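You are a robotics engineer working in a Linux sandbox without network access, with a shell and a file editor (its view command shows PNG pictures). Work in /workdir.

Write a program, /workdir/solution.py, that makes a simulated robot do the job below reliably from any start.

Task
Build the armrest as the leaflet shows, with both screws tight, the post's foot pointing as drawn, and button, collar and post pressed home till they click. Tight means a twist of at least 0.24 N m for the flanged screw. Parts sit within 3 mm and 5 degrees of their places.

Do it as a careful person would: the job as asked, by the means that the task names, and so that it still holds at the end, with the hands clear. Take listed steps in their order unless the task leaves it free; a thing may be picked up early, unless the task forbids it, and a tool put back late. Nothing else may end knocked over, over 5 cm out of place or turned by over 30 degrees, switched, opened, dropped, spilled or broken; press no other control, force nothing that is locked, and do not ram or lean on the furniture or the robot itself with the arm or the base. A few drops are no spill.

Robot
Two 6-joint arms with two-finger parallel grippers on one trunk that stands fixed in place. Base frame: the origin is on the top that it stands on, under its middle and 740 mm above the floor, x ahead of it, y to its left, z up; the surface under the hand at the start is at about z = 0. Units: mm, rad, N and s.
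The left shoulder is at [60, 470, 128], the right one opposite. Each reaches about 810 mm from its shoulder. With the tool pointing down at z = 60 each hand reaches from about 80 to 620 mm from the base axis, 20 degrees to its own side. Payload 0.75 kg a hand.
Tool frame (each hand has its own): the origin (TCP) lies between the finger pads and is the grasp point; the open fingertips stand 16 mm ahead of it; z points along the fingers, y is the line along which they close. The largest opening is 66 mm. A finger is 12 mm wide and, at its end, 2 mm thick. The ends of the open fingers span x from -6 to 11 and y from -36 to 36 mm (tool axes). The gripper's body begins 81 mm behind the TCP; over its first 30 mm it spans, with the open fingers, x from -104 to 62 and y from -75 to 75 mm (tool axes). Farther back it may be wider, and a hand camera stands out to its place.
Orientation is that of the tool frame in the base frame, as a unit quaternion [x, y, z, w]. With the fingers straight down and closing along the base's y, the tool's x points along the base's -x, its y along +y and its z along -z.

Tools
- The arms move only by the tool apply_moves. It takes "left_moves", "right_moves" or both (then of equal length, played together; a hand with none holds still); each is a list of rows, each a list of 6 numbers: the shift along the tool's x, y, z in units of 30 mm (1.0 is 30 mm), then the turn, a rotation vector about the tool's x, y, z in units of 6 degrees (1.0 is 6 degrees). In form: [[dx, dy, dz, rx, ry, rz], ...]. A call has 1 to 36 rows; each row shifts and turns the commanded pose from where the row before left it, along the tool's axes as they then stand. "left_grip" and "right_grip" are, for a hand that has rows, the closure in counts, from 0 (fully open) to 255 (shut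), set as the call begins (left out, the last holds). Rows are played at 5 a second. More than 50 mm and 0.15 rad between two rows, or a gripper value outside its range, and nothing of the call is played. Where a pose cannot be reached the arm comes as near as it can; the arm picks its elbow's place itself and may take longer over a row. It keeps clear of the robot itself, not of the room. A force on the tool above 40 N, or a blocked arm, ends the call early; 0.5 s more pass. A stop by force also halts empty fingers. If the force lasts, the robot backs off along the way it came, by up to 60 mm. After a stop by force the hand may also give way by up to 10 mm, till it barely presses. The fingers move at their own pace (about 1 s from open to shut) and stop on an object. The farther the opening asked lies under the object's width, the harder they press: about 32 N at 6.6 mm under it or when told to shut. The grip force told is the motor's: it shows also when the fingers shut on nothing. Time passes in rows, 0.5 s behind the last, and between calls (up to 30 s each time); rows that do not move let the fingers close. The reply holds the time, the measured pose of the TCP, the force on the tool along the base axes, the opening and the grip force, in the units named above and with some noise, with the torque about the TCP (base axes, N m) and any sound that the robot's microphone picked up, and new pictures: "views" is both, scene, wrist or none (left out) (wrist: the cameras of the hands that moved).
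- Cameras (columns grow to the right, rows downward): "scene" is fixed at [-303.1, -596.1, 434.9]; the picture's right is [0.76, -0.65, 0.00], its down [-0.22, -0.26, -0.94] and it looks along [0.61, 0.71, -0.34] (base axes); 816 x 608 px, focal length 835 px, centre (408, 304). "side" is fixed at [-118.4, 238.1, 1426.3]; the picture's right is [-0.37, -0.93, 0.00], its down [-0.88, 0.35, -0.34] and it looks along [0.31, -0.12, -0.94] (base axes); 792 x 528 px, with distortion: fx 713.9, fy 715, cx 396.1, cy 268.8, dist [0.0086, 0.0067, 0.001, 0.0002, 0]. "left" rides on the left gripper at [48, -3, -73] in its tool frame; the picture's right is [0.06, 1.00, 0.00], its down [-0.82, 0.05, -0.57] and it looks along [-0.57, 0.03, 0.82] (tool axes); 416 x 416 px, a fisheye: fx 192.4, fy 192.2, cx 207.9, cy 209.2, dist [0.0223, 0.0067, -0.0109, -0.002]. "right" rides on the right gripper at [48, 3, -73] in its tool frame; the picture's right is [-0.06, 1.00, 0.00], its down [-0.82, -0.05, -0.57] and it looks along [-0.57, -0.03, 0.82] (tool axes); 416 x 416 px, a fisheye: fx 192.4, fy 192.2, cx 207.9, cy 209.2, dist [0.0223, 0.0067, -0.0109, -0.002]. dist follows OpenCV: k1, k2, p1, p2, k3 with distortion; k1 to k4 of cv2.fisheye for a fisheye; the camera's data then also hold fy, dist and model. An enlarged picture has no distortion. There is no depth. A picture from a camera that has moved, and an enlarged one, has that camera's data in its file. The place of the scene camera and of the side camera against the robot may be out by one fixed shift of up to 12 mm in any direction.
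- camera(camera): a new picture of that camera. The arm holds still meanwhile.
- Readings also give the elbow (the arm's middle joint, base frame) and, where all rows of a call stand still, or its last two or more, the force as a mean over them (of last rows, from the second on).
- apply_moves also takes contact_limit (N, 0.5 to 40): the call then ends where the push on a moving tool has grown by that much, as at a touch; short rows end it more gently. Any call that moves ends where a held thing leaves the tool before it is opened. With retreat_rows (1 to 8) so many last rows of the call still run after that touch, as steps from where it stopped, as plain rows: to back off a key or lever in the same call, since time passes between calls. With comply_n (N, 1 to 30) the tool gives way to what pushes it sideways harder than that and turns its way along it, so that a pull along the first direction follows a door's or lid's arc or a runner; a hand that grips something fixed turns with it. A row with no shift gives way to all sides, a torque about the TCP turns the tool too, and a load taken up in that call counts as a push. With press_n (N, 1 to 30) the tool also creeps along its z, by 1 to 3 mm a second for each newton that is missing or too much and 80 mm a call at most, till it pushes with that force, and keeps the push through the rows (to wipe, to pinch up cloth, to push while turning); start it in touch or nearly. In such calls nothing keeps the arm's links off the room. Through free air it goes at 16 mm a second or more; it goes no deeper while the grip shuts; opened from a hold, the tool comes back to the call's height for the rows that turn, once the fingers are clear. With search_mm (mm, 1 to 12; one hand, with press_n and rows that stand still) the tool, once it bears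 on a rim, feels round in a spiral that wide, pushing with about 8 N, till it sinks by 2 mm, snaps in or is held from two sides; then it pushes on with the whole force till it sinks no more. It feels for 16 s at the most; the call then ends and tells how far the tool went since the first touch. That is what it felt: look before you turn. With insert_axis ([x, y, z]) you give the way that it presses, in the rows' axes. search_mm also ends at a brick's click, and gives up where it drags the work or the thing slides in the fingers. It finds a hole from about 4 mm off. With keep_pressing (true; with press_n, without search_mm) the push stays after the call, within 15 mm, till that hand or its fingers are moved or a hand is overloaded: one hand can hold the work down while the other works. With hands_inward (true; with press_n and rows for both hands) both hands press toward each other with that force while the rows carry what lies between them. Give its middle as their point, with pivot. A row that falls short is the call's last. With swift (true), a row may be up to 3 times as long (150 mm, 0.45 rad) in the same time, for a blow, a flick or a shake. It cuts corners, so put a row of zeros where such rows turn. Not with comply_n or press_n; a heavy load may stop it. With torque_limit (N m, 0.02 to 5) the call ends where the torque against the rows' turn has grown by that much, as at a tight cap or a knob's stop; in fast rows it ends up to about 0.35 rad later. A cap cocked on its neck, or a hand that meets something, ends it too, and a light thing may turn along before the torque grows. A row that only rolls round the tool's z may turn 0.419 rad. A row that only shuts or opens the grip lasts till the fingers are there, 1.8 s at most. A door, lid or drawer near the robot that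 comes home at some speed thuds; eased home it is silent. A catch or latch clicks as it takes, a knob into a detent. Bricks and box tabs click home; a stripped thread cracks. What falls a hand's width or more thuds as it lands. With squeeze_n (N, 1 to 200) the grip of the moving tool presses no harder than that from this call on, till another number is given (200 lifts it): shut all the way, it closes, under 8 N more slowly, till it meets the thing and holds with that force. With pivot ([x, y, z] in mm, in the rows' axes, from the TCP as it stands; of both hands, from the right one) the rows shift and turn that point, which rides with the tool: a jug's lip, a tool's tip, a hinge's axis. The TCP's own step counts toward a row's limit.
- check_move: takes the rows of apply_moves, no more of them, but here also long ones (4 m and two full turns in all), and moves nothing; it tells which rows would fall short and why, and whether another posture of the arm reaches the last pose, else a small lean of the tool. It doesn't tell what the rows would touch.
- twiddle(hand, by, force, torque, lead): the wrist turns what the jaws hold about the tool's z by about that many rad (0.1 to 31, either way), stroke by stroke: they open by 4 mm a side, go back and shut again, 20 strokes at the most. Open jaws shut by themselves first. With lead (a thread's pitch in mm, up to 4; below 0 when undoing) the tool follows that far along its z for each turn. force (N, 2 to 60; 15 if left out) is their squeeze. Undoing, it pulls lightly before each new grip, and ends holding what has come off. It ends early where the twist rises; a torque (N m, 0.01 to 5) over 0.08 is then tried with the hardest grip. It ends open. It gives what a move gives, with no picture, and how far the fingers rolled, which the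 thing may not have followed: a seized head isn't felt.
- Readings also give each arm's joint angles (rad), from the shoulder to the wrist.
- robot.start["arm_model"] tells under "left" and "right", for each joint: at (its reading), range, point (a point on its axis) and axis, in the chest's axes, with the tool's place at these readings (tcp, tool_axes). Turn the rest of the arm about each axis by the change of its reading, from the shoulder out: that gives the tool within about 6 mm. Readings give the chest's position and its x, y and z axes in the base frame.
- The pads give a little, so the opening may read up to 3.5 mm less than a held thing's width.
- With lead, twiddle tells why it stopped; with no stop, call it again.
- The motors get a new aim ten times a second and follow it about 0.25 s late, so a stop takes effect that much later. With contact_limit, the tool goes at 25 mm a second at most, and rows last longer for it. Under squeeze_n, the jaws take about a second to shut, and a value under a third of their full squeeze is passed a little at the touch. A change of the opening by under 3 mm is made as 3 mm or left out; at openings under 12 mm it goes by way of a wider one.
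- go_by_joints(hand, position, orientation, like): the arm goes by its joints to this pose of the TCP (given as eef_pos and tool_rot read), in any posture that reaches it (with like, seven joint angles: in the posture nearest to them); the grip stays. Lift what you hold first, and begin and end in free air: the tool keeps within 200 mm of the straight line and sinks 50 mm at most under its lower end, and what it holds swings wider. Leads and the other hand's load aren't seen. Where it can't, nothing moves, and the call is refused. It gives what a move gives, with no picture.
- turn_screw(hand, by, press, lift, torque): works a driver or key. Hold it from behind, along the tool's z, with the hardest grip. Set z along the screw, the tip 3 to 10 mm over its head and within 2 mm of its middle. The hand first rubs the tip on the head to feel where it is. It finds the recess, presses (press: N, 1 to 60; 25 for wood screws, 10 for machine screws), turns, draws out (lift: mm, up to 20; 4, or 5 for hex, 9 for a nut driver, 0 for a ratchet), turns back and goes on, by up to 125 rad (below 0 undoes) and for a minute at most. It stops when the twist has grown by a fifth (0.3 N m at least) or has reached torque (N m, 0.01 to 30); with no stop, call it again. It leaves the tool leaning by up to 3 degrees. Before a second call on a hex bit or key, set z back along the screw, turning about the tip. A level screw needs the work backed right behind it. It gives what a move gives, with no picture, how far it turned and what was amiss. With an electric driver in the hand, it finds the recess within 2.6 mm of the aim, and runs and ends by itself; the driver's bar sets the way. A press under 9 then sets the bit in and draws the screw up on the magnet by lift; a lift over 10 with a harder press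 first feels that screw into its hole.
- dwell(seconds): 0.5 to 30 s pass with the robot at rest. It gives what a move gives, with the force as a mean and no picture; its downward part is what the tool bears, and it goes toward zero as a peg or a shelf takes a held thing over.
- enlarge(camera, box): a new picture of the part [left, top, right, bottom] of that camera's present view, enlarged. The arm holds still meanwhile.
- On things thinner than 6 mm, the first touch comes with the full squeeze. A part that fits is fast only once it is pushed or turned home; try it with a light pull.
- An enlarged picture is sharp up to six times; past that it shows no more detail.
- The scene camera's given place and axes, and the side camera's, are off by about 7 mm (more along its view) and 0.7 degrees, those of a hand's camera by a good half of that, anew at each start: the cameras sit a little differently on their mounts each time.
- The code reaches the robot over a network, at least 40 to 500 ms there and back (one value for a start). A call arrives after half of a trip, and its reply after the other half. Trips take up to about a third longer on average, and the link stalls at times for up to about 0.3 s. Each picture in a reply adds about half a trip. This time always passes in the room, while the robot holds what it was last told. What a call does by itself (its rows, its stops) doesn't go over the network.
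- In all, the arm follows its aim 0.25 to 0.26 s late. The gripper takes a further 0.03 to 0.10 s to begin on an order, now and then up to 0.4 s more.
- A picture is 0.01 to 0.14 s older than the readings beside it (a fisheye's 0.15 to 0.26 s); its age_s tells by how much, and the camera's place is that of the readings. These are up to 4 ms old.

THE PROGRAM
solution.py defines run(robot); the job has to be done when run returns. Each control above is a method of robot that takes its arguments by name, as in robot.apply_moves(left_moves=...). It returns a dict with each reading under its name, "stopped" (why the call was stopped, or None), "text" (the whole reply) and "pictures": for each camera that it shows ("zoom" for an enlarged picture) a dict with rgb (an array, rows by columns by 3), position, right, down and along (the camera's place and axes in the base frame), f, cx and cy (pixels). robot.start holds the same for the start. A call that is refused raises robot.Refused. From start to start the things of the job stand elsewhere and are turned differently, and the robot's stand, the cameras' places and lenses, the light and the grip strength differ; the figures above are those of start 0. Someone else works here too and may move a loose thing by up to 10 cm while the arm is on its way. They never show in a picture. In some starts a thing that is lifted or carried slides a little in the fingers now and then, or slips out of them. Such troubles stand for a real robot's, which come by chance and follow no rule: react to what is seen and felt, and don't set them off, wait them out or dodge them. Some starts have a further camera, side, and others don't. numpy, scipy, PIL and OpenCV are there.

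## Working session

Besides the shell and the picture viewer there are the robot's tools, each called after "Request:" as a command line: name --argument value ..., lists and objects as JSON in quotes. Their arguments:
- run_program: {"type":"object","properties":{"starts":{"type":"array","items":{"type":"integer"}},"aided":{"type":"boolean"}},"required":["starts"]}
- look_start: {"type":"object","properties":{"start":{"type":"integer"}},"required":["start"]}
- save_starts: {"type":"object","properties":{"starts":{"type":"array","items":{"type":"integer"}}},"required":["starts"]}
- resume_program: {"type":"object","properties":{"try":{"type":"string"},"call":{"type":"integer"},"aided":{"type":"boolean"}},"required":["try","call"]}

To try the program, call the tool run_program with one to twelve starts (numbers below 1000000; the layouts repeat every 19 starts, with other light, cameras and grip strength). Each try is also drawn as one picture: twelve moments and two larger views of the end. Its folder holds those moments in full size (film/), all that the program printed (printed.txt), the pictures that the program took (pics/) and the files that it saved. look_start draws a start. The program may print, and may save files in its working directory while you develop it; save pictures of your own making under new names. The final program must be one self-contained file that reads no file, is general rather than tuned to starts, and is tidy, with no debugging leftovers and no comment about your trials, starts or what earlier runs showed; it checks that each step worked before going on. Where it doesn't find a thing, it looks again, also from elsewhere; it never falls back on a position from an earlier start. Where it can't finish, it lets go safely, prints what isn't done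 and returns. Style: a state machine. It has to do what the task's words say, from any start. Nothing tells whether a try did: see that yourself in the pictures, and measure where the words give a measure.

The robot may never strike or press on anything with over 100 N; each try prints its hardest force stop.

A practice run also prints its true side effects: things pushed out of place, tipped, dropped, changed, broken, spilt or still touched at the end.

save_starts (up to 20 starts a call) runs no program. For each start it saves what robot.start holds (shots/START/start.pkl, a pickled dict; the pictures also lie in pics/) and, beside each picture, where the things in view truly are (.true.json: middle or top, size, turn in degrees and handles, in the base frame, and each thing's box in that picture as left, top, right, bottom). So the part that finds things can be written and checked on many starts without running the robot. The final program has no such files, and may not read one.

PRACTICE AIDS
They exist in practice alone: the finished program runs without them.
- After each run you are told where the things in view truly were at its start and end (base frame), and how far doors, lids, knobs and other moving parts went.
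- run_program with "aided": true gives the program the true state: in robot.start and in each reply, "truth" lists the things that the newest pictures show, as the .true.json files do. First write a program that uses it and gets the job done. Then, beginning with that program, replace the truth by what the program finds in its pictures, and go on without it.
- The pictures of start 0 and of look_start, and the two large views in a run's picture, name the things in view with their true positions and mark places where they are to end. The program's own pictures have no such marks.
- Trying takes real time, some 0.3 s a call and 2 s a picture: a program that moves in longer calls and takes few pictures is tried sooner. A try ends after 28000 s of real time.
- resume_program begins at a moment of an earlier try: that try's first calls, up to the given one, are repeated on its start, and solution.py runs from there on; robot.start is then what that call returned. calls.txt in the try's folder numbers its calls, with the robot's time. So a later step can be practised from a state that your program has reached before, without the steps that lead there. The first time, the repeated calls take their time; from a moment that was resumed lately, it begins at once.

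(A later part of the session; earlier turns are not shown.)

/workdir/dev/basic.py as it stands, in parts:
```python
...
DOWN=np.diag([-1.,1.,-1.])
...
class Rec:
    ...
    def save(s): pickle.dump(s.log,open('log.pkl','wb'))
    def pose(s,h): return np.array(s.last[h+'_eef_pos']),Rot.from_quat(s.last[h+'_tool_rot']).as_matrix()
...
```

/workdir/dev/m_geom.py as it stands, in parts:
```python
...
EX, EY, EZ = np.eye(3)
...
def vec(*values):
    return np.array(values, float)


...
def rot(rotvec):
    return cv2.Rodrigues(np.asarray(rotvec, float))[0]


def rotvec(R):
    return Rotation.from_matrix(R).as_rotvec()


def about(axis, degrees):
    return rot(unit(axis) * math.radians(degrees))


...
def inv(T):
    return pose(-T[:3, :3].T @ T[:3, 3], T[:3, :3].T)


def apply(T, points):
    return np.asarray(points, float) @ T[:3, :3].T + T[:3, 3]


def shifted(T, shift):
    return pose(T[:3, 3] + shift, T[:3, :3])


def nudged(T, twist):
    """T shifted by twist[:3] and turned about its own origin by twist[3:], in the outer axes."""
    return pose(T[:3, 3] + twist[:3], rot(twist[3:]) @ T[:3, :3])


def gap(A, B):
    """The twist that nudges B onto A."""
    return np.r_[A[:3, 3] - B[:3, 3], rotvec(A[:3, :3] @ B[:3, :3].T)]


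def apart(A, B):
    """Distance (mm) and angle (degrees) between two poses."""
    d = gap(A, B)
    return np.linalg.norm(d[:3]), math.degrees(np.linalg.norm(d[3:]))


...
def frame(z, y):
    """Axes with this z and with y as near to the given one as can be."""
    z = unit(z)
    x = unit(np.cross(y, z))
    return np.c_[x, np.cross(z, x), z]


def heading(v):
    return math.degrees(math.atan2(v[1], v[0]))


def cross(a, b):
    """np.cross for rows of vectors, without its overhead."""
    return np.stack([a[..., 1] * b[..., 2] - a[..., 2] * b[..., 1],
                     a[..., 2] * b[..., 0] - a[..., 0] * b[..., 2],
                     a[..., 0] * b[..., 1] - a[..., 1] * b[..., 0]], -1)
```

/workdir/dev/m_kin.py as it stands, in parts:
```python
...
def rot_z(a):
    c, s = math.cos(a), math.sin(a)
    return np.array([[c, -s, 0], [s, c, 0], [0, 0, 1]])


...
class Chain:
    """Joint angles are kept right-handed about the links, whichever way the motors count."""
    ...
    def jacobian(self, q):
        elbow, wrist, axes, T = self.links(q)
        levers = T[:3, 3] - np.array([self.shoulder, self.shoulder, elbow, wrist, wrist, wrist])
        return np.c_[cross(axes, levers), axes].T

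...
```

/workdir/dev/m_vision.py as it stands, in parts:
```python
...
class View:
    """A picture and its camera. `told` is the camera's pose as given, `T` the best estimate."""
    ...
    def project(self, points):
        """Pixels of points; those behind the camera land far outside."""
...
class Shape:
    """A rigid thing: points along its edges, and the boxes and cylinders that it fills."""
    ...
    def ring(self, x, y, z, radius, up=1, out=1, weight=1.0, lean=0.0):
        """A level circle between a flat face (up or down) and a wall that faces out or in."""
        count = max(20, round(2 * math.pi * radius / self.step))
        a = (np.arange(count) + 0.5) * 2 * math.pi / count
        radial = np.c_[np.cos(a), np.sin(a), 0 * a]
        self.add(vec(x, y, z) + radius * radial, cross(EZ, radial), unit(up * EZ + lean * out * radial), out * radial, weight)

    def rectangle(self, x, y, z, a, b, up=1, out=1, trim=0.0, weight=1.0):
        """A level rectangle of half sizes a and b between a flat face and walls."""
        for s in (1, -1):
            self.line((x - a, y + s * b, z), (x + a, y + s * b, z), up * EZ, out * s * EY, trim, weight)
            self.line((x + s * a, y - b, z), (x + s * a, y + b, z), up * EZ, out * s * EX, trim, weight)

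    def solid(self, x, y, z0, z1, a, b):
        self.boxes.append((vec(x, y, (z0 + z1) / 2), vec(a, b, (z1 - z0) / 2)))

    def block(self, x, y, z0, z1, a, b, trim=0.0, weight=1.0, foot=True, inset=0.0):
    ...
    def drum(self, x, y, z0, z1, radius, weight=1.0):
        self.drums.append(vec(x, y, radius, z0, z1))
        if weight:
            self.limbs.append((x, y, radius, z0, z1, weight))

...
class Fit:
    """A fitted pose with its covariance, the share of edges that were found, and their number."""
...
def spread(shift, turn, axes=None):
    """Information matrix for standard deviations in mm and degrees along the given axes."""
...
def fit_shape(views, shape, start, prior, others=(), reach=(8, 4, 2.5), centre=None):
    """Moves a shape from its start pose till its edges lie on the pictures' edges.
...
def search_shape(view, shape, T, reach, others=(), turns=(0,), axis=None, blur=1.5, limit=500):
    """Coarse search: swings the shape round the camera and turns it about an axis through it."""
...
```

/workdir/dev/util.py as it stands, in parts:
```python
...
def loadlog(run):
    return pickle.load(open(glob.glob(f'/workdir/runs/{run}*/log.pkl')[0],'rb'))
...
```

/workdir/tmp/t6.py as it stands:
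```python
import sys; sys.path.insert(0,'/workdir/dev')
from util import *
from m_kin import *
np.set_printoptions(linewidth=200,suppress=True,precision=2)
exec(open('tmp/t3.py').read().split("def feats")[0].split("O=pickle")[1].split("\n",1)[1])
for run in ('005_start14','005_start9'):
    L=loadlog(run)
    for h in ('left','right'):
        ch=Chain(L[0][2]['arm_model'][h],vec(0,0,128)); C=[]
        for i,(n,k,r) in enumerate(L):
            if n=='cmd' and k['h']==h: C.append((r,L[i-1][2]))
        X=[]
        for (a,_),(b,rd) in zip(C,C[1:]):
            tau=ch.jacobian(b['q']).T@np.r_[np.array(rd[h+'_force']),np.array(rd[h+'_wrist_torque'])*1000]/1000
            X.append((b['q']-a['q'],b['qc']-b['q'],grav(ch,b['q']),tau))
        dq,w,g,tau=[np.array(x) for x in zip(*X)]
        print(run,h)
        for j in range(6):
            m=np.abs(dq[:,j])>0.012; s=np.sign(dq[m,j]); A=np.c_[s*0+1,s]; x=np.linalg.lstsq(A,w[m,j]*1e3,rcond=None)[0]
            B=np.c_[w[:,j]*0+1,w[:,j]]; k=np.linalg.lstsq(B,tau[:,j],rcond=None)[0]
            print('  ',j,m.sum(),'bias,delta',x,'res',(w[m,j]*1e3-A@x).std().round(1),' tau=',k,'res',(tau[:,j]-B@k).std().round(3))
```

```bash
cd /workdir; cat >> tmp/t6.py <<'E'
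L=loadlog('005_start14'); h='right'; C=[r for n,k,r in L if n=='cmd' and k['h']==h]
for a,b in list(zip(C,C[1:]))[:22]: print(np.round((b['q']-a['q'])*1e3).astype(int),np.round((b['qc']-b['q'])*1e3).astype(int))
print('after zero row')
for i,(n,k,r) in enumerate(L):
    if n=='apply_moves' and k.get('right_moves')==[[0]*6] and i%3==0:
        print(np.array(r['right_eef_pos'])-L[i-2][2]['right_eef_pos'],np.round((np.array(r['right_joint angles'])-L[i-2][2]['right_joint angles'])*1e3),r['time_s']-L[i-2][2]['time_s'])
E
python3 tmp/t6.py | tail -32
```

```text
[1016  746 -742  -21  -11  213] [  0  22 -25   5   4   5]
[  24 -259  587 -170 -483  -33] [  0 -18   9   0 -10  -5]
[-258  -12 -127  173  307  429] [ -4  -4 -12   2   4   8]
[ -4   0  12   4 -24   2] [ 0  0  4 -2 -5  6]
[ 152  424 -763  111  293 -411] [  4  22 -25   5   7  -2]
[ -26 -153  443 -111 -220  503] [ -2 -28  15  -2 -11  13]
[112 -82 -15  96 -24 171] [  0 -23 -12   8  -7   2]
[  1  -4  14   0 -32   2] [ -1 -20   9   8  -8  -4]
[ -139  -153   439   -96  -153 -1211] [ -2 -15   6  -2  -6   1]
[-100 -250  206  246 -397 1111] [  2 -12   7  -2 -11  15]
[  293   848 -1351  -251   922  -577] [  0  21 -22   3   9  -1]
[  0   7  35  -2 -32   0] [  0  -6  14   5 -10  -1]
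[-228 -661 1021 -218 -642   14] [ -2 -21  14  -7  -8   0]
[   9  342 -366  214  295  118] [  1  20 -19   9   7   3]
[-124 -117   68  484 -263 -246] [  0 -23   9   8 -12  -3]
[  0  -4  28   8 -30 -15] [  0 -17  10   7 -11  -5]
[ -89   13   56 -474  230  802] [ 2 20  2 -9  5 14]
[ 403  -79  108 -100 -118  798] [  6 -20  10   2 -10  10]
[-265  237 -504   89  373 -859] [ -2  23 -24   2  12  -3]
[ -2   2  12   0 -23  -3] [ 0 18  2  2 -1  0]
[ 225    9  -72 -185   30 -698] [ 2 -1 -9  4 -2 -2]
[ 38  17  75 182 -52 846] [ 3 12  9  5 -8  8]
after zero row
[-0.5 -1.3 -1. ] [ 2. -3.  0. 10. -3. -5.  0.] 1.0999999999999943
[ 0.6 -0.9 -0.7] [-2. -2.  0.  7.  0. -5.  2.] 1.0999999999999943
[ 0.  -0.2  0. ] [0. 0. 0. 2. 0. 0. 2.] 1.0999999999999943
[-0.2  0.7  0.5] [ 0.  2.  0. -4.  2.  4.  0.] 1.1000000000000227
[-0.5  0.   0.1] [ 2. -2.  0.  3.  0. -4.  2.] 1.0999999999999943
[-0.3 -0.2 -1.4] [ 2.  0.  0.  5.  0. -4.  2.] 1.0999999999999943
[ 0.1 -0.3  0.1] [ 0.  0.  0.  1.  0. -2.  2.] 1.0999999999999943
[-0.2  0.2  0.3] [ 0.  2.  0. -4.  0.  2.  1.] 1.0999999999999943
[0.3 0.1 0.9] [ 0.  0.  0. -2.  0.  0. -2.] 1.0999999999999943
```

```bash
cd /workdir; cat > dev/m_shapes.py <<'E'
from m_vision import *


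# ---------------------------------------------------------------------------
# What things look like. A part's frame has z = 0 at its underside as the leaflet draws it.
# The jig's frame lies on the bench under the pad's middle, its y along the pad.
# ---------------------------------------------------------------------------
STUD, STUD_TOP, PAD_TOP = 85.0, 50.0, 38.0
RACK, RACK_TOP, RACK_PITCH = (-125.0, -30.0), 18.0, 45.0
HOLDER, HOLDER_TOP = (70.0, -210.0), 50.0
BOSS, BOSS_TOP, FLANGE_TOP, TOWER_TOP = 53.0, 24.0, 8.0, 100.0


def add_board(shape, x, y, a, b):
    """A wooden board, screwed down at its corners."""
    shape.solid(x, y, 0, 11.8, a, b)
    shape.rectangle(x, y, 11.6, a - 0.1, b - 0.1, trim=2)
    shape.rectangle(x, y, 0.2, a, b, up=-1, trim=2, weight=0.3)
    for s in (1, -1):
        for t in (1, -1):
            shape.ring(x + s * (a - 8), y + t * (b - 8), 12.1, 3.35, weight=0.6)


def add_stud(shape, x, y):
    shape.drum(x, y, PAD_TOP, STUD_TOP - 1.5, 6.35)
    shape.ring(x, y, STUD_TOP - 1.5, 6.35, lean=1)
    shape.ring(x, y, PAD_TOP, 6.35, up=-1, weight=0.5)
    shape.ring(x, y, STUD_TOP - 0.9, 3.0, out=-1)


def jig_shape():
    shape = Shape(3.0)
    add_board(shape, 0, 0, 65, 145)
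    add_board(shape, *RACK, 20, 75)
    add_board(shape, *HOLDER, 30, 40)
    for s in (1, -1):
        for t in (1, -1):
            shape.block(s * 50.3, t * 70, 12, 27.8, 6.6, 14.7, trim=2, weight=0.7)
        shape.block(0, s * 128.1, 12, 27.8, 24.8, 6.9, trim=2, weight=0.7)
        add_stud(shape, 0, s * STUD)
    shape.solid(0, 0, 12, PAD_TOP, 42.5, 120)
    shape.block(*RACK, 12, RACK_TOP, 12, 62, trim=2, weight=0.7)
    for k, radius in ((1, 3.15), (0, 3.15), (-1, 6.05)):
        shape.ring(RACK[0], RACK[1] + k * RACK_PITCH, RACK_TOP, radius, out=-1)
    shape.block(*HOLDER, 12, HOLDER_TOP, 19.9, 29.9, trim=3, inset=0.8, weight=0.7)
    shape.solid(-10, 205, 0, 21.5, 90, 16)
    return shape


def plate_shape():
    shape = Shape(2.0)
    shape.block(0, 0, 0, 4, 102, 24, trim=1)
    for s in (1, -1):
        shape.ring(s * STUD, 0, 4, 7.05, out=-1, weight=2)
    return shape


def sleeve_shape():
    shape = Shape(1.5)
    shape.block(0, 0, 0, FLANGE_TOP, 100, 21, trim=1)
    for s in (1, -1):
        shape.ring(s * STUD, 0, FLANGE_TOP, 7.05, out=-1, weight=2)
    shape.block(0, 0, FLANGE_TOP, TOWER_TOP, 25.6, 15.6, trim=2, inset=0.65, foot=False)
    shape.rectangle(0, 0, TOWER_TOP - 1.2, 20.6, 10.6, out=-1, weight=0.5)
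    shape.drum(BOSS, 0, FLANGE_TOP, BOSS_TOP, 10)
    shape.ring(BOSS, 0, BOSS_TOP, 10)
    shape.ring(BOSS, 0, BOSS_TOP - 1, 6.2, out=-1)
    return shape


def screw_shape():
    shape = Shape(0.8)
    shape.drum(0, 0, 0, 12, 2.85, weight=0.5)
    shape.ring(0, 0, 0.3, 2.7, up=-1, weight=0.5)
    shape.drum(0, 0, 12, 13, 10, weight=0)
    shape.ring(0, 0, 12.5, 10, lean=0.2)
    shape.ring(0, 0, 12.3, 10, up=-1, weight=0.3)
    shape.drum(0, 0, 13, 16, 5.4, weight=0.3)
    shape.ring(0, 0, 13, 5.4, up=-1, weight=0.3)
    shape.ring(0, 0, 16, 5.4, lean=1, weight=0.3)
    return shape


def spring_shape():
    shape = Shape(0.8)
    shape.drum(0, 0, 0, 26, 5.4)
    shape.ring(0, 0, 25.5, 5.4)
    shape.ring(0, 0, 0.5, 5.4, up=-1)
    return shape


def button_shape():
    shape = Shape(1.0)
    shape.drum(0, 0, 0, 20.5, 13.5)
    shape.ring(0, 0, 0, 13.5, up=-1)
    shape.ring(0, 0, 20.5, 13.5, lean=1)
    shape.ring(0, 0, 22, 12, weight=0.5)
    return shape


def collar_shape():
    shape = Shape(1.2)
    shape.block(0, 0, 0, 17, 29.2, 19.2, trim=3, inset=0.85)
    shape.rectangle(0, 0, 17, 22.6, 12.6, out=-1, weight=0.5)
    shape.rectangle(0, 0, 15, 20.5, 10.4, out=-1, weight=0.5)
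    shape.boxes = []
    shape.solid(0, 0, 0, 14.5, 29.2, 19.2)
    return shape


def post_shape():
    shape = Shape(2.0)
    shape.block(0, 0, 2, 150, 20, 10, trim=2, foot=True)
    shape.block(0, 36.5, 150, 155, 24, 48.5, trim=1)
    return shape


def finger_shape(opening):
    """The edges of both fingertips as their own camera sees them, in the tool's frame."""
    shape = Shape(1.5)
    for s in (1, -1):
        near, inner, far = (vec(x, s * (opening / 2 + y), 16) for x, y in ((5.14, 1.54), (5.14, 0), (-5.14, 0)))
        shape.line(near, (12.14, s * (opening / 2 + 17.97), -20), -EZ, EX, trim=1.5)
        shape.line(far, (-21.7, s * (opening / 2 + 4.7), -30), -EZ, EX, trim=1.5)
        shape.line(inner, far, -EZ, EX, trim=1, weight=2)
    return shape


FINGER_OUTLINE = np.array([(5.14, 0, 16), (5.14, 1.54, 16), (16, 26, -39), (22, 26, -41), (25, 30, -48), (24, 31, -56),
                           (16, 34, -62), (16, 34, -76), (-22, 7, -76), (-37, 7, -54), (-21.7, 4.7, -30), (-5.14, 0, 16)])


def hand_spheres(opening):
    """Balls (x, y, z, radius) that fill the fingers and the gripper, in the tool's frame."""
    balls = []
    for z in (15.5, 12, 8, 3, -3, -10, -19, -30, -42, -56, -70):
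        back = min(16 - z, 62)
        inner, outer = 0.1 * back, 1.54 + 0.45 * back
        near, far, radius = 5.14 + 0.2 * back + 8 * (z < -35), -5.14 - 0.4 * back, 0.5 + 0.08 * back
        for x in (near - radius, (near + far) / 2, far + radius):
            for y in (inner + radius, outer - radius):
                balls += [(x, s * (opening / 2 + y), z, radius) for s in (1, -1)]
    balls += [(x, y, -96, 17) for x in (-24, 0, 24) for y in (-60, -30, 0, 30, 60)]
    balls += [(53, 0, -80, 15), (-55, 0, -130, 22), (-85, 0, -128, 30), (0, 0, -135, 32), (0, 0, -170, 32), (0, 0, -200, 34)]
    return np.array(balls)
E
cat > dev/m_hand.py <<'E'
from m_kin import *
from m_shapes import *


# ---------------------------------------------------------------------------
# One arm: where its tool truly is, and moving it there against the joints' friction
# ---------------------------------------------------------------------------
class Trouble(Exception):
    """A step did not work."""


class Calibration:
    """Maps joint readings to the tool's true pose, learnt from sightings of the jig.

    Unknowns: joint offsets, sag of three joints, shift and turn of the base, twist of the tool."""
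    PRIOR = np.r_[np.radians([1, 1.5, 1.5, 3, 3, 4]), np.radians([0.4, 0.4, 0.8]), 15, 15, 3, math.radians(1),
                  1.5, 1, 1, np.radians([0.5, 0.5, 1])]
    UNEXPLAINED = np.diag(np.r_[0.5, 0.5, 0.5, np.radians([0.15, 0.15, 0.15])] ** 2)

    def __init__(self, chain):
        self.chain = chain
        self.x = np.zeros(len(self.PRIOR))
        self.cov = np.diag(self.PRIOR ** 2)
        self.sightings = []
        self.rest = (np.zeros(6), np.zeros(6))      # joints and unexplained twist of the last sighting

    def loads(self, q):
        """Rough weight moments on shoulder, elbow and wrist pitch, each up to about 1."""
        fore = math.sin(q[1] + q[2])
        hand = math.cos(q[1] + q[2]) * math.cos(q[3]) * math.sin(q[4]) + fore * math.cos(q[4])
        pitch = math.cos(q[1] + q[2]) * math.sin(q[4]) + fore * math.cos(q[3]) * math.cos(q[4])
        loads = np.zeros((6, 3))
        loads[1, 0] = 0.55 * math.sin(q[1] + self.chain.crank) + 0.35 * fore + 0.1 * hand
        loads[2, 1] = 0.8 * fore + 0.2 * hand
        loads[4, 2] = pitch
        return loads

    def bend(self, q):
        return self.x[:6] + self.loads(q) @ self.x[6:9]

    def ends(self):
        return pose(self.x[9:12], rot_z(self.x[12])), pose(self.x[13:16], rot(self.x[16:19]))

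    def modelled(self, q):
        base, tool = self.ends()
        return base @ self.chain.forward(q + self.bend(q)) @ tool

    def leftover(self, q):
        return self.rest[1] * math.exp(-np.linalg.norm(q - self.rest[0]) / 0.6)

    def forward(self, q):
        return nudged(self.modelled(q), self.leftover(q))

    def inverse(self, T, near, margin=0.02):
        base, tool = self.ends()
        q = near
        for _ in range(3):
            bent = self.chain.inverse(inv(base) @ nudged(T, -self.leftover(q)) @ inv(tool), near + self.bend(near), -0.12)
            if bent is None:
                return None
            q = bent - self.bend(q)
        limits = self.chain.limits
        return q if np.all((q > limits[:, 0] + margin) & (q < limits[:, 1] - margin)) else None

    def slopes(self, q):
        T, J = self.modelled(q), self.chain.jacobian(q + self.bend(q))
        tool = np.kron(np.eye(2), T[:3, :3])
        return np.c_[J, J @ self.loads(q), np.eye(6)[:, :3], np.r_[cross(EZ, T[:3, 3]), EZ], tool]

    def doubt(self, q):
        """Covariance of the tool's pose."""
        A = self.slopes(q)
        return A @ self.cov @ A.T + 2 * self.UNEXPLAINED

    def learn(self, q, T, cov):
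        """Takes in that the tool was seen at T with these readings."""
        self.sightings = [s for s in self.sightings if np.abs(s[0] - q).max() > 0.04][-50:] + [(q.copy(), T, cov)]
        for _ in range(3):
            H = np.diag(self.PRIOR ** -2.0)
            g = -H @ self.x
            for joints, seen, noise in self.sightings:
                A, r = self.slopes(joints), gap(seen, self.modelled(joints))
                W = np.linalg.inv(noise + self.UNEXPLAINED)
                W = W / max(1, math.sqrt(r @ W @ r) / 4) if len(self.sightings) > 3 else W
                H, g = H + A.T @ W @ A, g + A.T @ W @ r
            self.x = self.x + np.linalg.solve(H, g)
        self.cov = np.linalg.inv(H)
        self.rest = (q.copy(), self.UNEXPLAINED @ np.linalg.solve(self.UNEXPLAINED + cov, gap(T, self.modelled(q))))


class Hand:
    FRICTION = vec(2.5, 18, 12, 4, 7, 5) * 1e-3       # how far an aim leads a sliding joint
    JERK = vec(1.2, 3, 2.5, 2, 2, 2) * 1e-3           # how unevenly a joint breaks loose
    OPEN = 66.0

    def __init__(self, cell, side):
        self.cell, self.side = cell, side
        start = cell.robot.start
        self.chain = Chain(start["arm_model"][side], vec(*start["chest position"]).round())
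        self.calibration = Calibration(self.chain)
        self.read(start)
        self.aim = self.q.copy()            # the commanded joint angles
        self.lead = np.zeros(6)             # aim less reading, friction aside
        self.slack = np.zeros(6)            # where the aim stands within the friction's play
        self.mount = inv(self.chain.forward(self.q)) @ View(start["pictures"][side]).told
        self.told_mount = self.mount.copy()
        self.views = []                     # pictures taken since the last move
        self.held = None                    # the thing in the fingers
        self.hold = None                    # its pose in the tool's frame

    # -- readings ----------------------------------------------------------
    def read(self, reply):
        q = np.array(reply[self.side + "_joint angles"])[Chain.JOINTS] * self.chain.signs
        told = pose(reply[self.side + "_eef_pos"], Rotation.from_quat(reply[self.side + "_tool_rot"]).as_matrix())
        J, weights = self.chain.jacobian(q), vec(0.15, 0.15, 0.15, 1e-3, 1e-3, 1e-3) ** -2
        H = (J.T * weights) @ J + np.eye(6) / 6e-4 ** 2
        self.q = q + np.linalg.solve(H, (J.T * weights) @ gap(told, self.chain.forward(q)))
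        self.opening = reply[self.side + "_gripper_width"]
        self.squeeze = reply[self.side + "_gripper_force"]
        self.force = vec(*reply.get(self.side + "_mean force", reply[self.side + "_force"]))

    @property
    def T(self):
        return self.calibration.forward(self.q)

    def joints_for(self, T, near=None, margin=0.02):
        return self.calibration.inverse(T, self.q if near is None else near, margin)

    # -- moving ------------------------------------------------------------
    def closure(self, opening):
        return int(np.clip(round(255 * (1 - opening / self.OPEN)), 0, 255))

    def send(self, aims, opening=None, free=True, **options):
        """Commands these joint angles, a row each. `free` says that the tool touches nothing."""
        if opening is not None:
            options[self.side + "_grip"] = self.closure(opening)
        before, reply = self.q, None
        self.views = []
        for first in range(0, len(aims), 36):
            rows, T = [], self.chain.forward(self.aim)
            for aim in aims[first:first + 36]:
                step, T = inv(T) @ self.chain.forward(aim), self.chain.forward(aim)
                rows.append(np.r_[step[:3, 3] / 30, np.degrees(rotvec(step[:3, :3])) / 6].tolist())
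            reply = self.cell.call("apply_moves", **{self.side + "_moves": rows}, **options)
            self.aim = aim.copy()
            if reply["stopped"]:
                self.forget_aim()
                return reply
        if free:
            last = aims[-1] - aims[max(0, len(aims) - 4)] if len(aims) > 3 else self.q - before
            sliding = (np.abs(self.q - before) > 1.5e-3) & (np.abs(last) > 1e-3)
            stuck = np.clip(self.aim - self.q - self.lead, -self.FRICTION, self.FRICTION)
            self.slack = np.where(sliding, np.sign(last) * self.FRICTION, stuck)
            self.lead = self.aim - self.q - self.slack
        return reply

    def forget_aim(self):
        """After a stop or a built-in motion the robot aims at where it stands."""
        self.aim, self.slack, self.lead = self.q.copy(), np.zeros(6), np.zeros(6)
        self.views = []

    def glide(self, path, pace=40.0, **options):
        """Runs through joint angles at `pace` mm a row at the most, easing in and out."""
        points = [self.q] + list(path)
        steps = [np.zeros(6)] + [b - a for a, b in zip(points, points[1:])]
        poses = [self.chain.forward(q) for q in points]
        lengths = [0.0]
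        for a, b, step in zip(poses, poses[1:], steps[1:]):
            far, turn = apart(a, b)
            lengths.append(lengths[-1] + max(far / pace, turn / min(7.5, 0.4 * pace), np.abs(step).max() / 0.2, 1e-6))
        count = max(1, math.ceil(lengths[-1] + min(2.0, lengths[-1])))
        speeds = np.minimum(1, 0.36 * np.minimum(np.arange(count) + 1.5, count - np.arange(count)))
        marks = np.cumsum(speeds) / speeds.sum() * lengths[-1]
        aims, slack, last = [], self.slack.copy(), self.q
        for q in np.array([np.interp(marks, lengths, column) for column in np.array(points).T]).T:
            slack = np.clip(slack + 5 * (q - last), -self.FRICTION, self.FRICTION)
            aims.append(q + self.lead + slack)
            last = q
        return self.send(self.bridged(aims), **options)

    def bridged(self, aims):
        """The aims with rows put in where a step would be too long."""
        out, last = [], self.aim
        for aim in aims:
            far, turn = apart(self.chain.forward(last), self.chain.forward(aim))
            count = math.ceil(max(far / 47, turn / 8.2, 1e-6))
            out += [last + (aim - last) * (k + 1) / count for k in range(count)]
            last = aim
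        return out

    def line(self, T, start=None):
        """Joint angles along the straight way to a pose, or None."""
        q = self.q if start is None else start
        origin = self.calibration.forward(q)
        d = gap(T, origin)
        count = math.ceil(max(np.linalg.norm(d[:3]) / 15, np.linalg.norm(d[3:]) / 0.1, 1e-6))
        path = []
        for k in range(count):
            following = self.joints_for(nudged(origin, d * (k + 1) / count), q)
            if following is None or np.abs(following - q).max() > 0.6:
                return None
            q = following
            path.append(q)
        return path

    def move(self, T, pace=12.0, **options):
        path = self.line(T)
        if path is None:
            raise Trouble(f"the {self.side} hand cannot move there in a line")
        return self.glide(path, pace, **options)

    def pause(self, rows=1, **options):
        return self.send([self.aim] * rows, free=False, **options)

    def step_joints(self, change, rows=1, **options):
        """A small change of some joints, with their friction taken up first."""
        moving = np.abs(change) > 1e-5
        reverse = moving & (np.sign(change) * self.slack < 0.9 * self.FRICTION)
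        take_up = np.where(reverse, 0.8 * (np.sign(change) * self.FRICTION - self.slack), 0)
        return self.send([self.aim + take_up + change * (k + 1) / rows for k in range(rows)], **options)

    def settle(self, T, point=(0, 0, 0), allowed=(0.4, 0.4, 1.5, 0.7, 0.7, 0.7), tries=6):
        """Edges toward a pose till a point of the tool is within the allowed mm and degrees."""
        allowed = np.r_[allowed[:3], np.radians(allowed[3:])]
        for attempt in range(tries + 1):
            now = self.T
            error = gap(T @ pose(point), now @ pose(point)) / allowed
            if np.abs(error).max() < 1 or attempt == tries:
                return np.abs(error).max()
            J = self.chain.jacobian(self.q)
            J[:3] += cross(J[3:].T, now[:3, :3] @ point).T
            J /= allowed[:, None]
            best = (np.inf, None)
            for chosen in (np.flatnonzero([n >> j & 1 for j in range(6)]) for n in range(1, 64)):
                A = J[:, chosen]
                change = np.linalg.solve(A.T @ A + np.eye(len(chosen)) * 400, A.T @ error)
                noise = self.JERK[chosen] + 0.12 * np.abs(np.sign(change) * self.FRICTION[chosen] - self.slack[chosen])
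                cost = ((error - A @ change) ** 2).sum() + 0.5 * ((A * noise) ** 2).sum()
                if cost < best[0]:
                    best = (cost, chosen, change)
            change = np.zeros(6)
            change[best[1]] = best[2]
            self.step_joints(change, rows=2 if np.abs(change).max() > 0.01 else 1)

    # -- seeing ------------------------------------------------------------
    def picture(self, point=None, radius=None):
        """A picture of the hand's camera: all that it sees, or a ball round a point."""
        if point is None:
            view = View(self.cell.call("camera", camera=self.side)["pictures"][self.side])
        else:
            wide = self.cell.lens[self.side]
            wide.T = self.T @ self.mount
            far = np.linalg.norm(point - wide.T[:3, 3])
            half = np.clip(wide.f * math.atan2(radius, far), wide.width / 12, wide.width / 3.4)
            middle = np.clip(wide.project(point) + 0.5, half, wide.width - half)
            box = np.r_[middle - half, middle + half].tolist()
            view = View(self.cell.call("enlarge", camera=self.side, box=box)["pictures"]["zoom"])
        self.mask_fingers(view)
        self.views.append(view)
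        self.refresh()
        return view

    def refresh(self):
        for view in self.views:
            view.T = self.T @ self.mount

    def mask_fingers(self, view, grow=0.8):
        view.T = self.mount.copy()
        view.unmasked = view.valid.copy()
        mask = np.zeros_like(view.valid)
        corners = np.r_[FINGER_OUTLINE, FINGER_OUTLINE[:1]]
        outline = np.concatenate([np.linspace(a, b, 8) for a, b in zip(corners, corners[1:])])
        for s in (1, -1):
            pixels = view.project((outline + (0, self.opening / 2, 0)) * (1, s, 1))
            cv2.fillPoly(mask, [np.clip(pixels, -2e4, 2e4).round().astype(np.int32)], 1)
        size = 2 * math.ceil(grow * view.f / 90) + 3
        rays = view.rays(np.stack(np.meshgrid(np.arange(view.width), np.arange(view.height)), -1))
        view.valid[(cv2.dilate(mask, np.ones((size, size), np.uint8)) > 0) | (rays[..., 2] < -0.15 * rays[..., 0])] = 0

    def calibrate_mount(self):
        """Finds where the camera sits from how it sees the open fingertips."""
        view = self.picture(apply(self.T, (0, 0, 10)), 52)
        masked, view.valid, view.T = view.valid, view.unmasked, self.told_mount
        fingers, best = finger_shape(self.opening), Fit(np.eye(4))
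        for depth in (-6, -3, 0, 3, 6):
            start = search_shape(view, fingers, pose(depth * self.told_mount[:3, 2]), 45, blur=2.5)[1]
            fit = fit_shape([view], fingers, pose(start[:3, 3]), spread(6, 0.3), reach=(10, 6, 3, 2), centre=np.eye(4))
            best = max(best, fit, key=lambda f: f.share - 0.2 * f.rms)
        view.valid, view._edge_maps = masked, {}
        if best.share > 0.85:
            self.mount = inv(best.T) @ self.told_mount
        self.views.remove(view)
        return best
E
cat > dev/m_cell.py <<'E'
from m_hand import *


# ---------------------------------------------------------------------------
# The bench: the jig, the things on it and both hands
# ---------------------------------------------------------------------------
class Cell:
    def __init__(self, robot):
        self.robot = robot
        self.lens = {side: View(robot.start["pictures"][side]) for side in ("left", "right")}
        self.hands = [Hand(self, side) for side in ("left", "right")]
        self.jig_shape = jig_shape()
        self.jig = None
        self.things = []
        self.heard = []

    def call(self, control, **arguments):
        reply = getattr(self.robot, control)(**arguments)
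        if "left_eef_pos" in reply:
            for hand in self.hands:
                hand.read(reply)
        return reply

    def where(self, thing):
        for hand in self.hands:
            if hand.held is thing:
                return hand.T @ hand.hold
        return thing.T

    def screens(self, skip=None, grow=1.0):
        """What may hide an edge."""
        found = [(t.kind.shape, self.where(t), grow) for t in self.things if t is not skip and t.T is not None]
        return found if skip is self.jig_shape else found + [(self.jig_shape, self.jig, -0.6)]

    def sight_jig(self, hand):
        """Corrects the hand's calibration by the jig as its present pictures show it."""
        T, others = hand.T, self.screens(self.jig_shape)
        lever = np.eye(6)
        lever[:3, 3:] = cross(np.eye(3), self.jig[:3, 3] - T[:3, 3]).T
        doubt = lever @ hand.calibration.doubt(hand.q) @ lever.T
        prior = np.linalg.inv(4 * doubt)
        sure = math.degrees(math.sqrt(np.trace(doubt[3:, 3:]))) < 0.9
        views = sorted(hand.views, key=lambda v: v.f)
        start = self.jig
        if not sure:
            start = search_shape(views[0], self.jig_shape, start, 36, others, turns=range(-8, 9, 2))[1]
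            fits = []
            for tip in ((0, 0), (2.5, 0), (-2.5, 0), (0, 2.5), (0, -2.5)):
                tipped = nudged(start, np.r_[0, 0, 0, np.radians(tip), 0])
                fits.append(fit_shape(views[:1], self.jig_shape, tipped, prior, others, (5, 4, 3, 2), self.jig))
            start = max(fits, key=lambda f: f.share - 0.3 * f.rms).T
        else:
            start = fit_shape(views[:1], self.jig_shape, start, prior, others, (3, 2), self.jig).T
        fit = fit_shape(views, self.jig_shape, start, prior, others, (4, 2.5, 2), self.jig)
        if fit.share < 0.55 or fit.count < 80:
            return fit
        information = np.linalg.inv(fit.cov) - prior + spread(100, 30)
        error = np.linalg.solve(information, np.linalg.inv(fit.cov) @ gap(fit.T, self.jig))
        error = np.where(np.abs(error) < 2 * np.abs(gap(fit.T, self.jig)) + 1e-3, error, gap(fit.T, self.jig))
        back = np.linalg.inv(lever)
        hand.calibration.learn(hand.q, self.jig @ inv(nudged(self.jig, error)) @ T, 2 * back @ np.linalg.inv(information) @ back.T)
        hand.refresh()
        return fit
E
cat > dev/aid.py <<'E'
from m_cell import *
from basic import Rec
np.set_printoptions(linewidth=200,suppress=True,precision=2)
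DEG=vec(1,1,1,57.3,57.3,57.3)
def tr(robot,name): return [t for t in robot.start['truth'] if t['name']==name]
def goq(h,T,pace=40,**k):
    q=h.joints_for(T); assert q is not None,T
    return h.glide([h.q+(q-h.q)*(i+1)/12 for i in range(12)],pace,**k)
E
cat > solution.py <<'E'
import sys; sys.path.insert(0,'/workdir/dev')
from aid import *
def run(robot):
    b=Rec(robot); c=Cell(b); t0=time.time()
    p=tr(robot,'arm pad')[0]['centre']; c.jig=pose((p[0],p[1],0))
    L,R=c.hands
    goq(L,pose((340,380,250),about(EZ,-20)@DOWN))
    rng=np.random.default_rng(0)
    for h,sg in ((R,-1),(L,1)):
        for i,(dx,dy,z,yaw,tilt) in enumerate(((-40,110,200,20,0),(-150,150,190,-30,10),(20,170,180,60,15),(-60,60,130,0,10),(-20,90,110,70,10),(-100,120,120,-40,20),(-120,100,140,110,0),(0,100,100,40,0))):
            T=pose(apply(c.jig,(dx,sg*dy,z))); hd=heading(T[:3,3]-h.chain.shoulder)
            T[:3,:3]=about(about(EZ,hd)@EY,-tilt)@about(EZ,-sg*yaw)@DOWN
            if h.joints_for(T) is None: print('skip'); continue
            goq(h,T); h.pause()
            e0=gap(h.T,T)*DEG
            if i<2:
                f=h.calibrate_mount(); print('mount',f.share,f.rms,gap(f.T,np.eye(4))*DEG)
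            h.picture(); h.picture(apply(c.jig,(-30,sg*30,10)),150)
            T0=h.T; t=time.process_time(); f=c.sight_jig(h)
            print(h.side,i,'arrive',e0,'share %.2f %d %.2f'%(f.share,f.count,f.rms),'innov',gap(h.T,T0)*DEG,'rest',h.calibration.rest[1]*DEG,'cpu %.1f'%(time.process_time()-t))
            if i>=3:
                n=len(b.log); T=shifted(h.T,rng.uniform(-3,3,3)); out=[]
                for k in range(8):
                    e=h.settle(T,tries=1); out.append(gap(h.T,T)[:3].round(1).tolist())
                    if e<1: break
                print('    settle',out)
        x=h.calibration.x; print('x',np.degrees(x[:9]),x[9:12],np.degrees(x[12]),x[13:16],np.degrees(x[16:]))
        goq(h,pose((320,sg*400,250),about(EZ,-sg*20)@DOWN))
    print('real',time.time()-t0)
    b.save()
E
```

```text
(no output)
```

Request:
run_program --starts '[9,14]' --aided true

```text
start 9: the program ran to its end; ended at 121 s after 124 calls; force stops 0; side effects: none; picture: runs/007_start9/film.png
truly, at the start (base frame, mm): backing plate middle [335.0, 290.0, 24.0], turned 0.0 degrees; arm sleeve middle [336.0, 374.0, 50.0], turned 179.0 degrees; button spring middle [481.0, 67.0, 13.0], turned 84.0 degrees; flanged screw middle [454.0, 152.0, 9.0], turned -2.0 degrees; flanged screw middle [192.0, -148.0, 9.0], turned 110.0 degrees; height button middle [466.0, 1.0, 11.0], turned -86.0 degrees; guide collar middle [141.0, -27.0, 9.0], turned 25.0 degrees; arm post middle [403.0, -144.0, 22.0], turned -82.0 degrees; arm pad middle [345.0, 85.0, 31.0], turned -90.0 degrees; cross screwdriver middle [325.0, -226.0, 15.0], turned -4.0 degrees; leaflet middle [614.0, 115.0, 133.0], turned -93.0 degrees
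truly, at the end (base frame, mm): backing plate middle [335.0, 290.0, 24.0], turned 0.0 degrees; arm sleeve middle [336.0, 374.0, 50.0], turned 179.0 degrees; button spring middle [481.0, 67.0, 13.0], turned 84.0 degrees; flanged screw middle [454.0, 152.0, 9.0], turned -2.0 degrees; flanged screw middle [192.0, -148.0, 9.0], turned 110.0 degrees; height button middle [466.0, 1.0, 11.0], turned -86.0 degrees; guide collar middle [141.0, -27.0, 9.0], turned 25.0 degrees; arm post middle [403.0, -144.0, 22.0], turned -82.0 degrees; cross screwdriver middle [325.0, -226.0, 15.0], turned -4.0 degrees; arm pad middle [345.0, 85.0, 31.0], turned -90.0 degrees; marker pen middle [655.0, -355.0, 9.0], turned -105.0 degrees; insulating tape middle [635.0, 565.0, 10.0], turned -90.0 degrees; leaflet middle [614.0, 115.0, 133.0], turned -93.0 degrees
e [[1.2, 1.0, -0.0], [0.7, 0.7, -0.5], [1.1, 0.3, -0.6], [0.6, -0.6, -0.6], [0.0, -0.5, -0.9], [-0.2, -0.7, -2.2], [-0.3, -0.7, -2.3], [0.1, -0.0, -1.4]]
x [ 0.01  0.2  -0.07 -0.28 -0.54  0.11 -0.06 -0.05 -0.37] [-3.87  1.79 -0.03] -0.11322697841111318 [ 3.1  -0.26  0.05] [-0.19 -0.07  0.01]
mount 0.9918032786885246 0.14627073888283684 [ 0.07 -0.76  2.48  0.61 -0.11  0.38]
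left 0 arrive [-1.43 -3.98  0.62  0.14 -0.44 -0.03] share 0.91 1691 0.43 innov [-7.89 -4.58  2.21 -4.32  1.41  4.56] rest [-0.    0.01 -0.01 -0.01  0.    0.  ] cpu 0.3
mount 0.9917355371900827 0.11594651683714845 [ 0.04 -0.8   2.61  0.54 -0.04  0.33]
left 1 arrive [-1.28  2.72  0.69  0.24 -0.1  -0.25] share 0.82 2005 0.46 innov [-0.37 -3.07  1.02  0.12 -0.1  -0.  ] rest [ 0.08 -0.12  0.03  0.    0.   -0.01] cpu 0.1
left 2 arrive [ 2.58 -1.1   0.37 -0.55  0.33  0.01] share 0.86 1595 0.46 innov [ 0.03  1.36 -1.03 -0.08 -0.08  0.01] rest [ 0.03  0.07 -0.34  0.01 -0.03  0.01] cpu 0.1
left 3 arrive [ 1.37 -1.31 -1.55  0.2  -0.33  0.24] share 0.85 1578 0.43 innov [-1.25 -0.49  0.55 -0.01  0.13 -0.09] rest [-0.24 -0.17  0.19 -0.    0.08 -0.04] cpu 0.1
    settle [[-0.7, 0.6, -1.0], [0.2, -0.5, -0.5], [0.3, -0.6, -0.4], [0.4, -0.6, -0.4], [0.2, -0.6, -0.5], [-1.4, 0.6, -0.4], [-0.7, -0.7, -0.3], [-0.3, -1.3, -0.2]]
left 4 arrive [-2.47  4.18 -6.44  0.67  0.42 -0.55] share 0.81 1400 0.49 innov [ 0.26  0.19  0.08 -0.23 -0.04 -0.  ] rest [ 0.09 -0.01  0.09 -0.1  -0.01 -0.01] cpu 0.1
    settle [[0.3, -0.2, 0.3]]
left 5 arrive [-0.39  2.14  2.78 -0.49 -0.1   0.59] share 0.82 1713 0.44 innov [-0.94 -1.02 -0.03  0.05  0.04 -0.09] rest [-0.35 -0.38  0.02 -0.02  0.07 -0.08] cpu 0.1
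    settle [[-1.4, 0.5, -0.7], [0.3, -0.9, 0.1], [0.3, 0.7, -0.5], [-1.3, 1.1, -0.4], [-1.0, -0.9, 0.5], [-0.7, -0.8, 0.6], [1.4, -0.2, 0.9], [-0.5, -0.2, 0.6]]
left 6 arrive [ 2.37 -3.24  0.18  0.45 -0.16 -0.09] share 0.89 1367 0.44 innov [ 0.64 -0.02  0.07 -0.    0.11  0.01] rest [ 0.18 -0.03  0.01 -0.01  0.04  0.01] cpu 0.1
    settle [[-0.8, 0.3, -1.4], [-0.3, -0.4, -0.4], [-0.1, -0.4, -0.3]]
left 7 arrive [ 0.11 -1.61  1.82 -0.64 -0.08  0.49] share 0.89 1409 0.44 innov [-0.74  0.13  0.05  0.08  0.06 -0.06] rest [-0.47  0.02  0.01  0.04  0.05 -0.05] cpu 0.1
    settle [[-0.4, -1.1, -1.0], [0.8, -0.4, -0.9], [-0.1, 1.1, -1.2], [0.5, 0.6, -1.1], [-0.0, -0.2, -0.9]]
x [ 0.49 -0.04 -0.19 -3.65 -2.12 -2.92  0.06  0.04  0.23] [-1.8   3.57  0.72] 0.5872001722801664 [ 3.34 -0.17 -0.19] [ 0.12 -0.06 -0.18]
real 165.97978401184082

start 14: the program ran to its end; ended at 161 s after 116 calls; force stops 0; side effects: none; picture: runs/007_start14/film.png
truly, at the start (base frame, mm): backing plate middle [335.0, 240.0, 24.0], turned 0.0 degrees; arm sleeve middle [260.0, 414.0, 50.0], turned -91.0 degrees; button spring middle [180.0, 134.0, 13.0], turned 175.0 degrees; flanged screw middle [453.0, -28.0, 9.0], turned 58.0 degrees; flanged screw middle [482.0, -91.0, 9.0], turned -131.0 degrees; height button middle [144.0, 20.0, 11.0], turned 59.0 degrees; guide collar middle [469.0, 63.0, 9.0], turned 142.0 degrees; arm post middle [345.0, -182.0, 22.0], turned -10.0 degrees; arm pad middle [345.0, 35.0, 31.0], turned -90.0 degrees; cross screwdriver middle [430.0, -302.0, 15.0], turned 7.0 degrees; leaflet middle [629.0, 75.0, 133.0], turned -90.0 degrees
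truly, at the end (base frame, mm): backing plate middle [335.0, 240.0, 24.0], turned 0.0 degrees; arm sleeve middle [260.0, 414.0, 50.0], turned -91.0 degrees; button spring middle [180.0, 134.0, 13.0], turned 175.0 degrees; flanged screw middle [453.0, -28.0, 9.0], turned 58.0 degrees; flanged screw middle [482.0, -91.0, 9.0], turned -131.0 degrees; height button middle [144.0, 20.0, 11.0], turned 59.0 degrees; guide collar middle [469.0, 63.0, 9.0], turned 142.0 degrees; arm post middle [345.0, -182.0, 22.0], turned -10.0 degrees; cross screwdriver middle [430.0, -302.0, 15.0], turned 7.0 degrees; insulating tape middle [635.0, 515.0, 10.0], turned -90.0 degrees; marker pen middle [655.0, -405.0, 9.0], turned -105.0 degrees; arm pad middle [345.0, 35.0, 31.0], turned -90.0 degrees
4, 1.7, 0.5], [0.3, 0.2, 0.4]]
right 7 arrive [ 2.65  0.77 -1.36  0.33 -0.21 -0.27] share 0.92 1637 0.41 innov [-0.1  -0.13 -0.27 -0.06  0.02  0.04] rest [-0.07 -0.06 -0.14 -0.03  0.02  0.04] cpu 0.1
    settle [[-0.2, 1.7, -1.4], [-0.1, -0.1, -1.5]]
x [-0.16 -0.13 -0.07  0.84  1.78  2.7  -0.01  0.02 -0.02] [ 5.67 -1.93  0.68] 0.06471356223330714 [ 3.23 -0.14 -0.08] [-0.17  0.1   0.17]
mount 0.9916666666666667 0.2505079438286868 [-0.26 -0.97 -1.52  0.06 -0.41  0.54]
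left 0 arrive [-0.34 -3.35  0.17  0.42 -0.33 -0.09] share 0.91 1751 0.50 innov [-4.29 -1.54  0.71 -1.48  0.33 -0.55] rest [-0.  0. -0. -0.  0. -0.] cpu 0.3
mount 0.9833333333333333 0.16760685516482038 [-0.29 -1.03 -1.39 -0.09 -0.37  0.47]
left 1 arrive [-0.93  2.99 -1.5   0.01 -0.33  0.07] share 0.87 2024 0.53 innov [-1.27 -3.06  0.11  0.25 -0.38  0.07] rest [-0.04 -0.07 -0.03  0.01 -0.01  0.02] cpu 0.3
left 2 arrive [ 2.16 -3.77  1.27 -0.78  0.31  0.26] share 0.83 1565 0.46 innov [ 0.91  1.4  -0.72 -0.12 -0.04  0.06] rest [ 0.14  0.14 -0.19  0.01 -0.02  0.04] cpu 0.1
left 3 arrive [ 1.94  0.15 -0.8   0.59 -0.68 -0.26] share 0.87 1579 0.48 innov [-1.46 -0.24  0.21 -0.03  0.02 -0.01] rest [-0.26 -0.03  0.07 -0.01  0.03  0.01] cpu 0.1
    settle [[0.9, -0.6, -0.4], [-0.8, 1.3, -0.6], [0.1, -0.9, -1.1], [1.2, 0.0, -0.9], [-1.5, -0.4, -1.1], [0.7, 0.7, -1.1], [-0.2, -0.0, -1.0], [-0.6, -0.3, -1.1]]
left 4 arrive [-1.88  1.71 -2.38  0.17  0.35 -0.2 ] share 0.84 1471 0.51 innov [ 0.11  0.89 -0.42  0.    0.02  0.11] rest [ 0.05  0.27 -0.23  0.03 -0.    0.08] cpu 0.1
    settle [[0.9, 0.9, 0.8], [-0.4, -0.2, -1.1], [-0.0, -0.3, -1.2]]
left 5 arrive [-0.69 -0.59  3.   -0.54 -0.06  0.34] share 0.88 1840 0.50 innov [-0.05 -0.63  0.19 -0.05 -0.04 -0.06] rest [-0.04 -0.2   0.09 -0.03 -0.   -0.04] cpu 0.1
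    settle [[-0.3, 1.5, -1.8], [0.2, -0.4, 0.9], [-0.3, -0.6, 1.2], [0.5, -0.3, 1.5], [0.4, -0.2, 2.0], [0.2, 2.1, 1.4], [-0.6, -0.9, 2.2], [0.3, -1.1, 0.1]]
left 6 arrive [ 0.99 -2.42  3.58  0.04 -0.09  0.6 ] share 0.87 1348 0.46 innov [ 1.38  0.54 -0.14  0.19  0.04 -0.02] rest [ 0.35  0.06 -0.19  0.08  0.01 -0.02] cpu 0.1
    settle [[-0.4, 0.0, -1.0]]
left 7 arrive [ 0.76 -2.04  1.27 -0.6   0.01  0.23] share 0.86 1368 0.48 innov [-0.04 -0.17  0.08  0.03 -0.02  0.07] rest [ 0.02 -0.09  0.02  0.03 -0.01  0.05] cpu 0.1
    settle [[0.1, -0.2, -1.3]]
x [ 0.18 -0.05  0.27 -0.93 -1.05  0.82  0.03 -0.01  0.08] [-1.23 -0.22  1.16] 0.1922764401684252 [ 3.48  0.09 -0.35] [ 0.19 -0.15  0.05]
real 204.6511070728302
```

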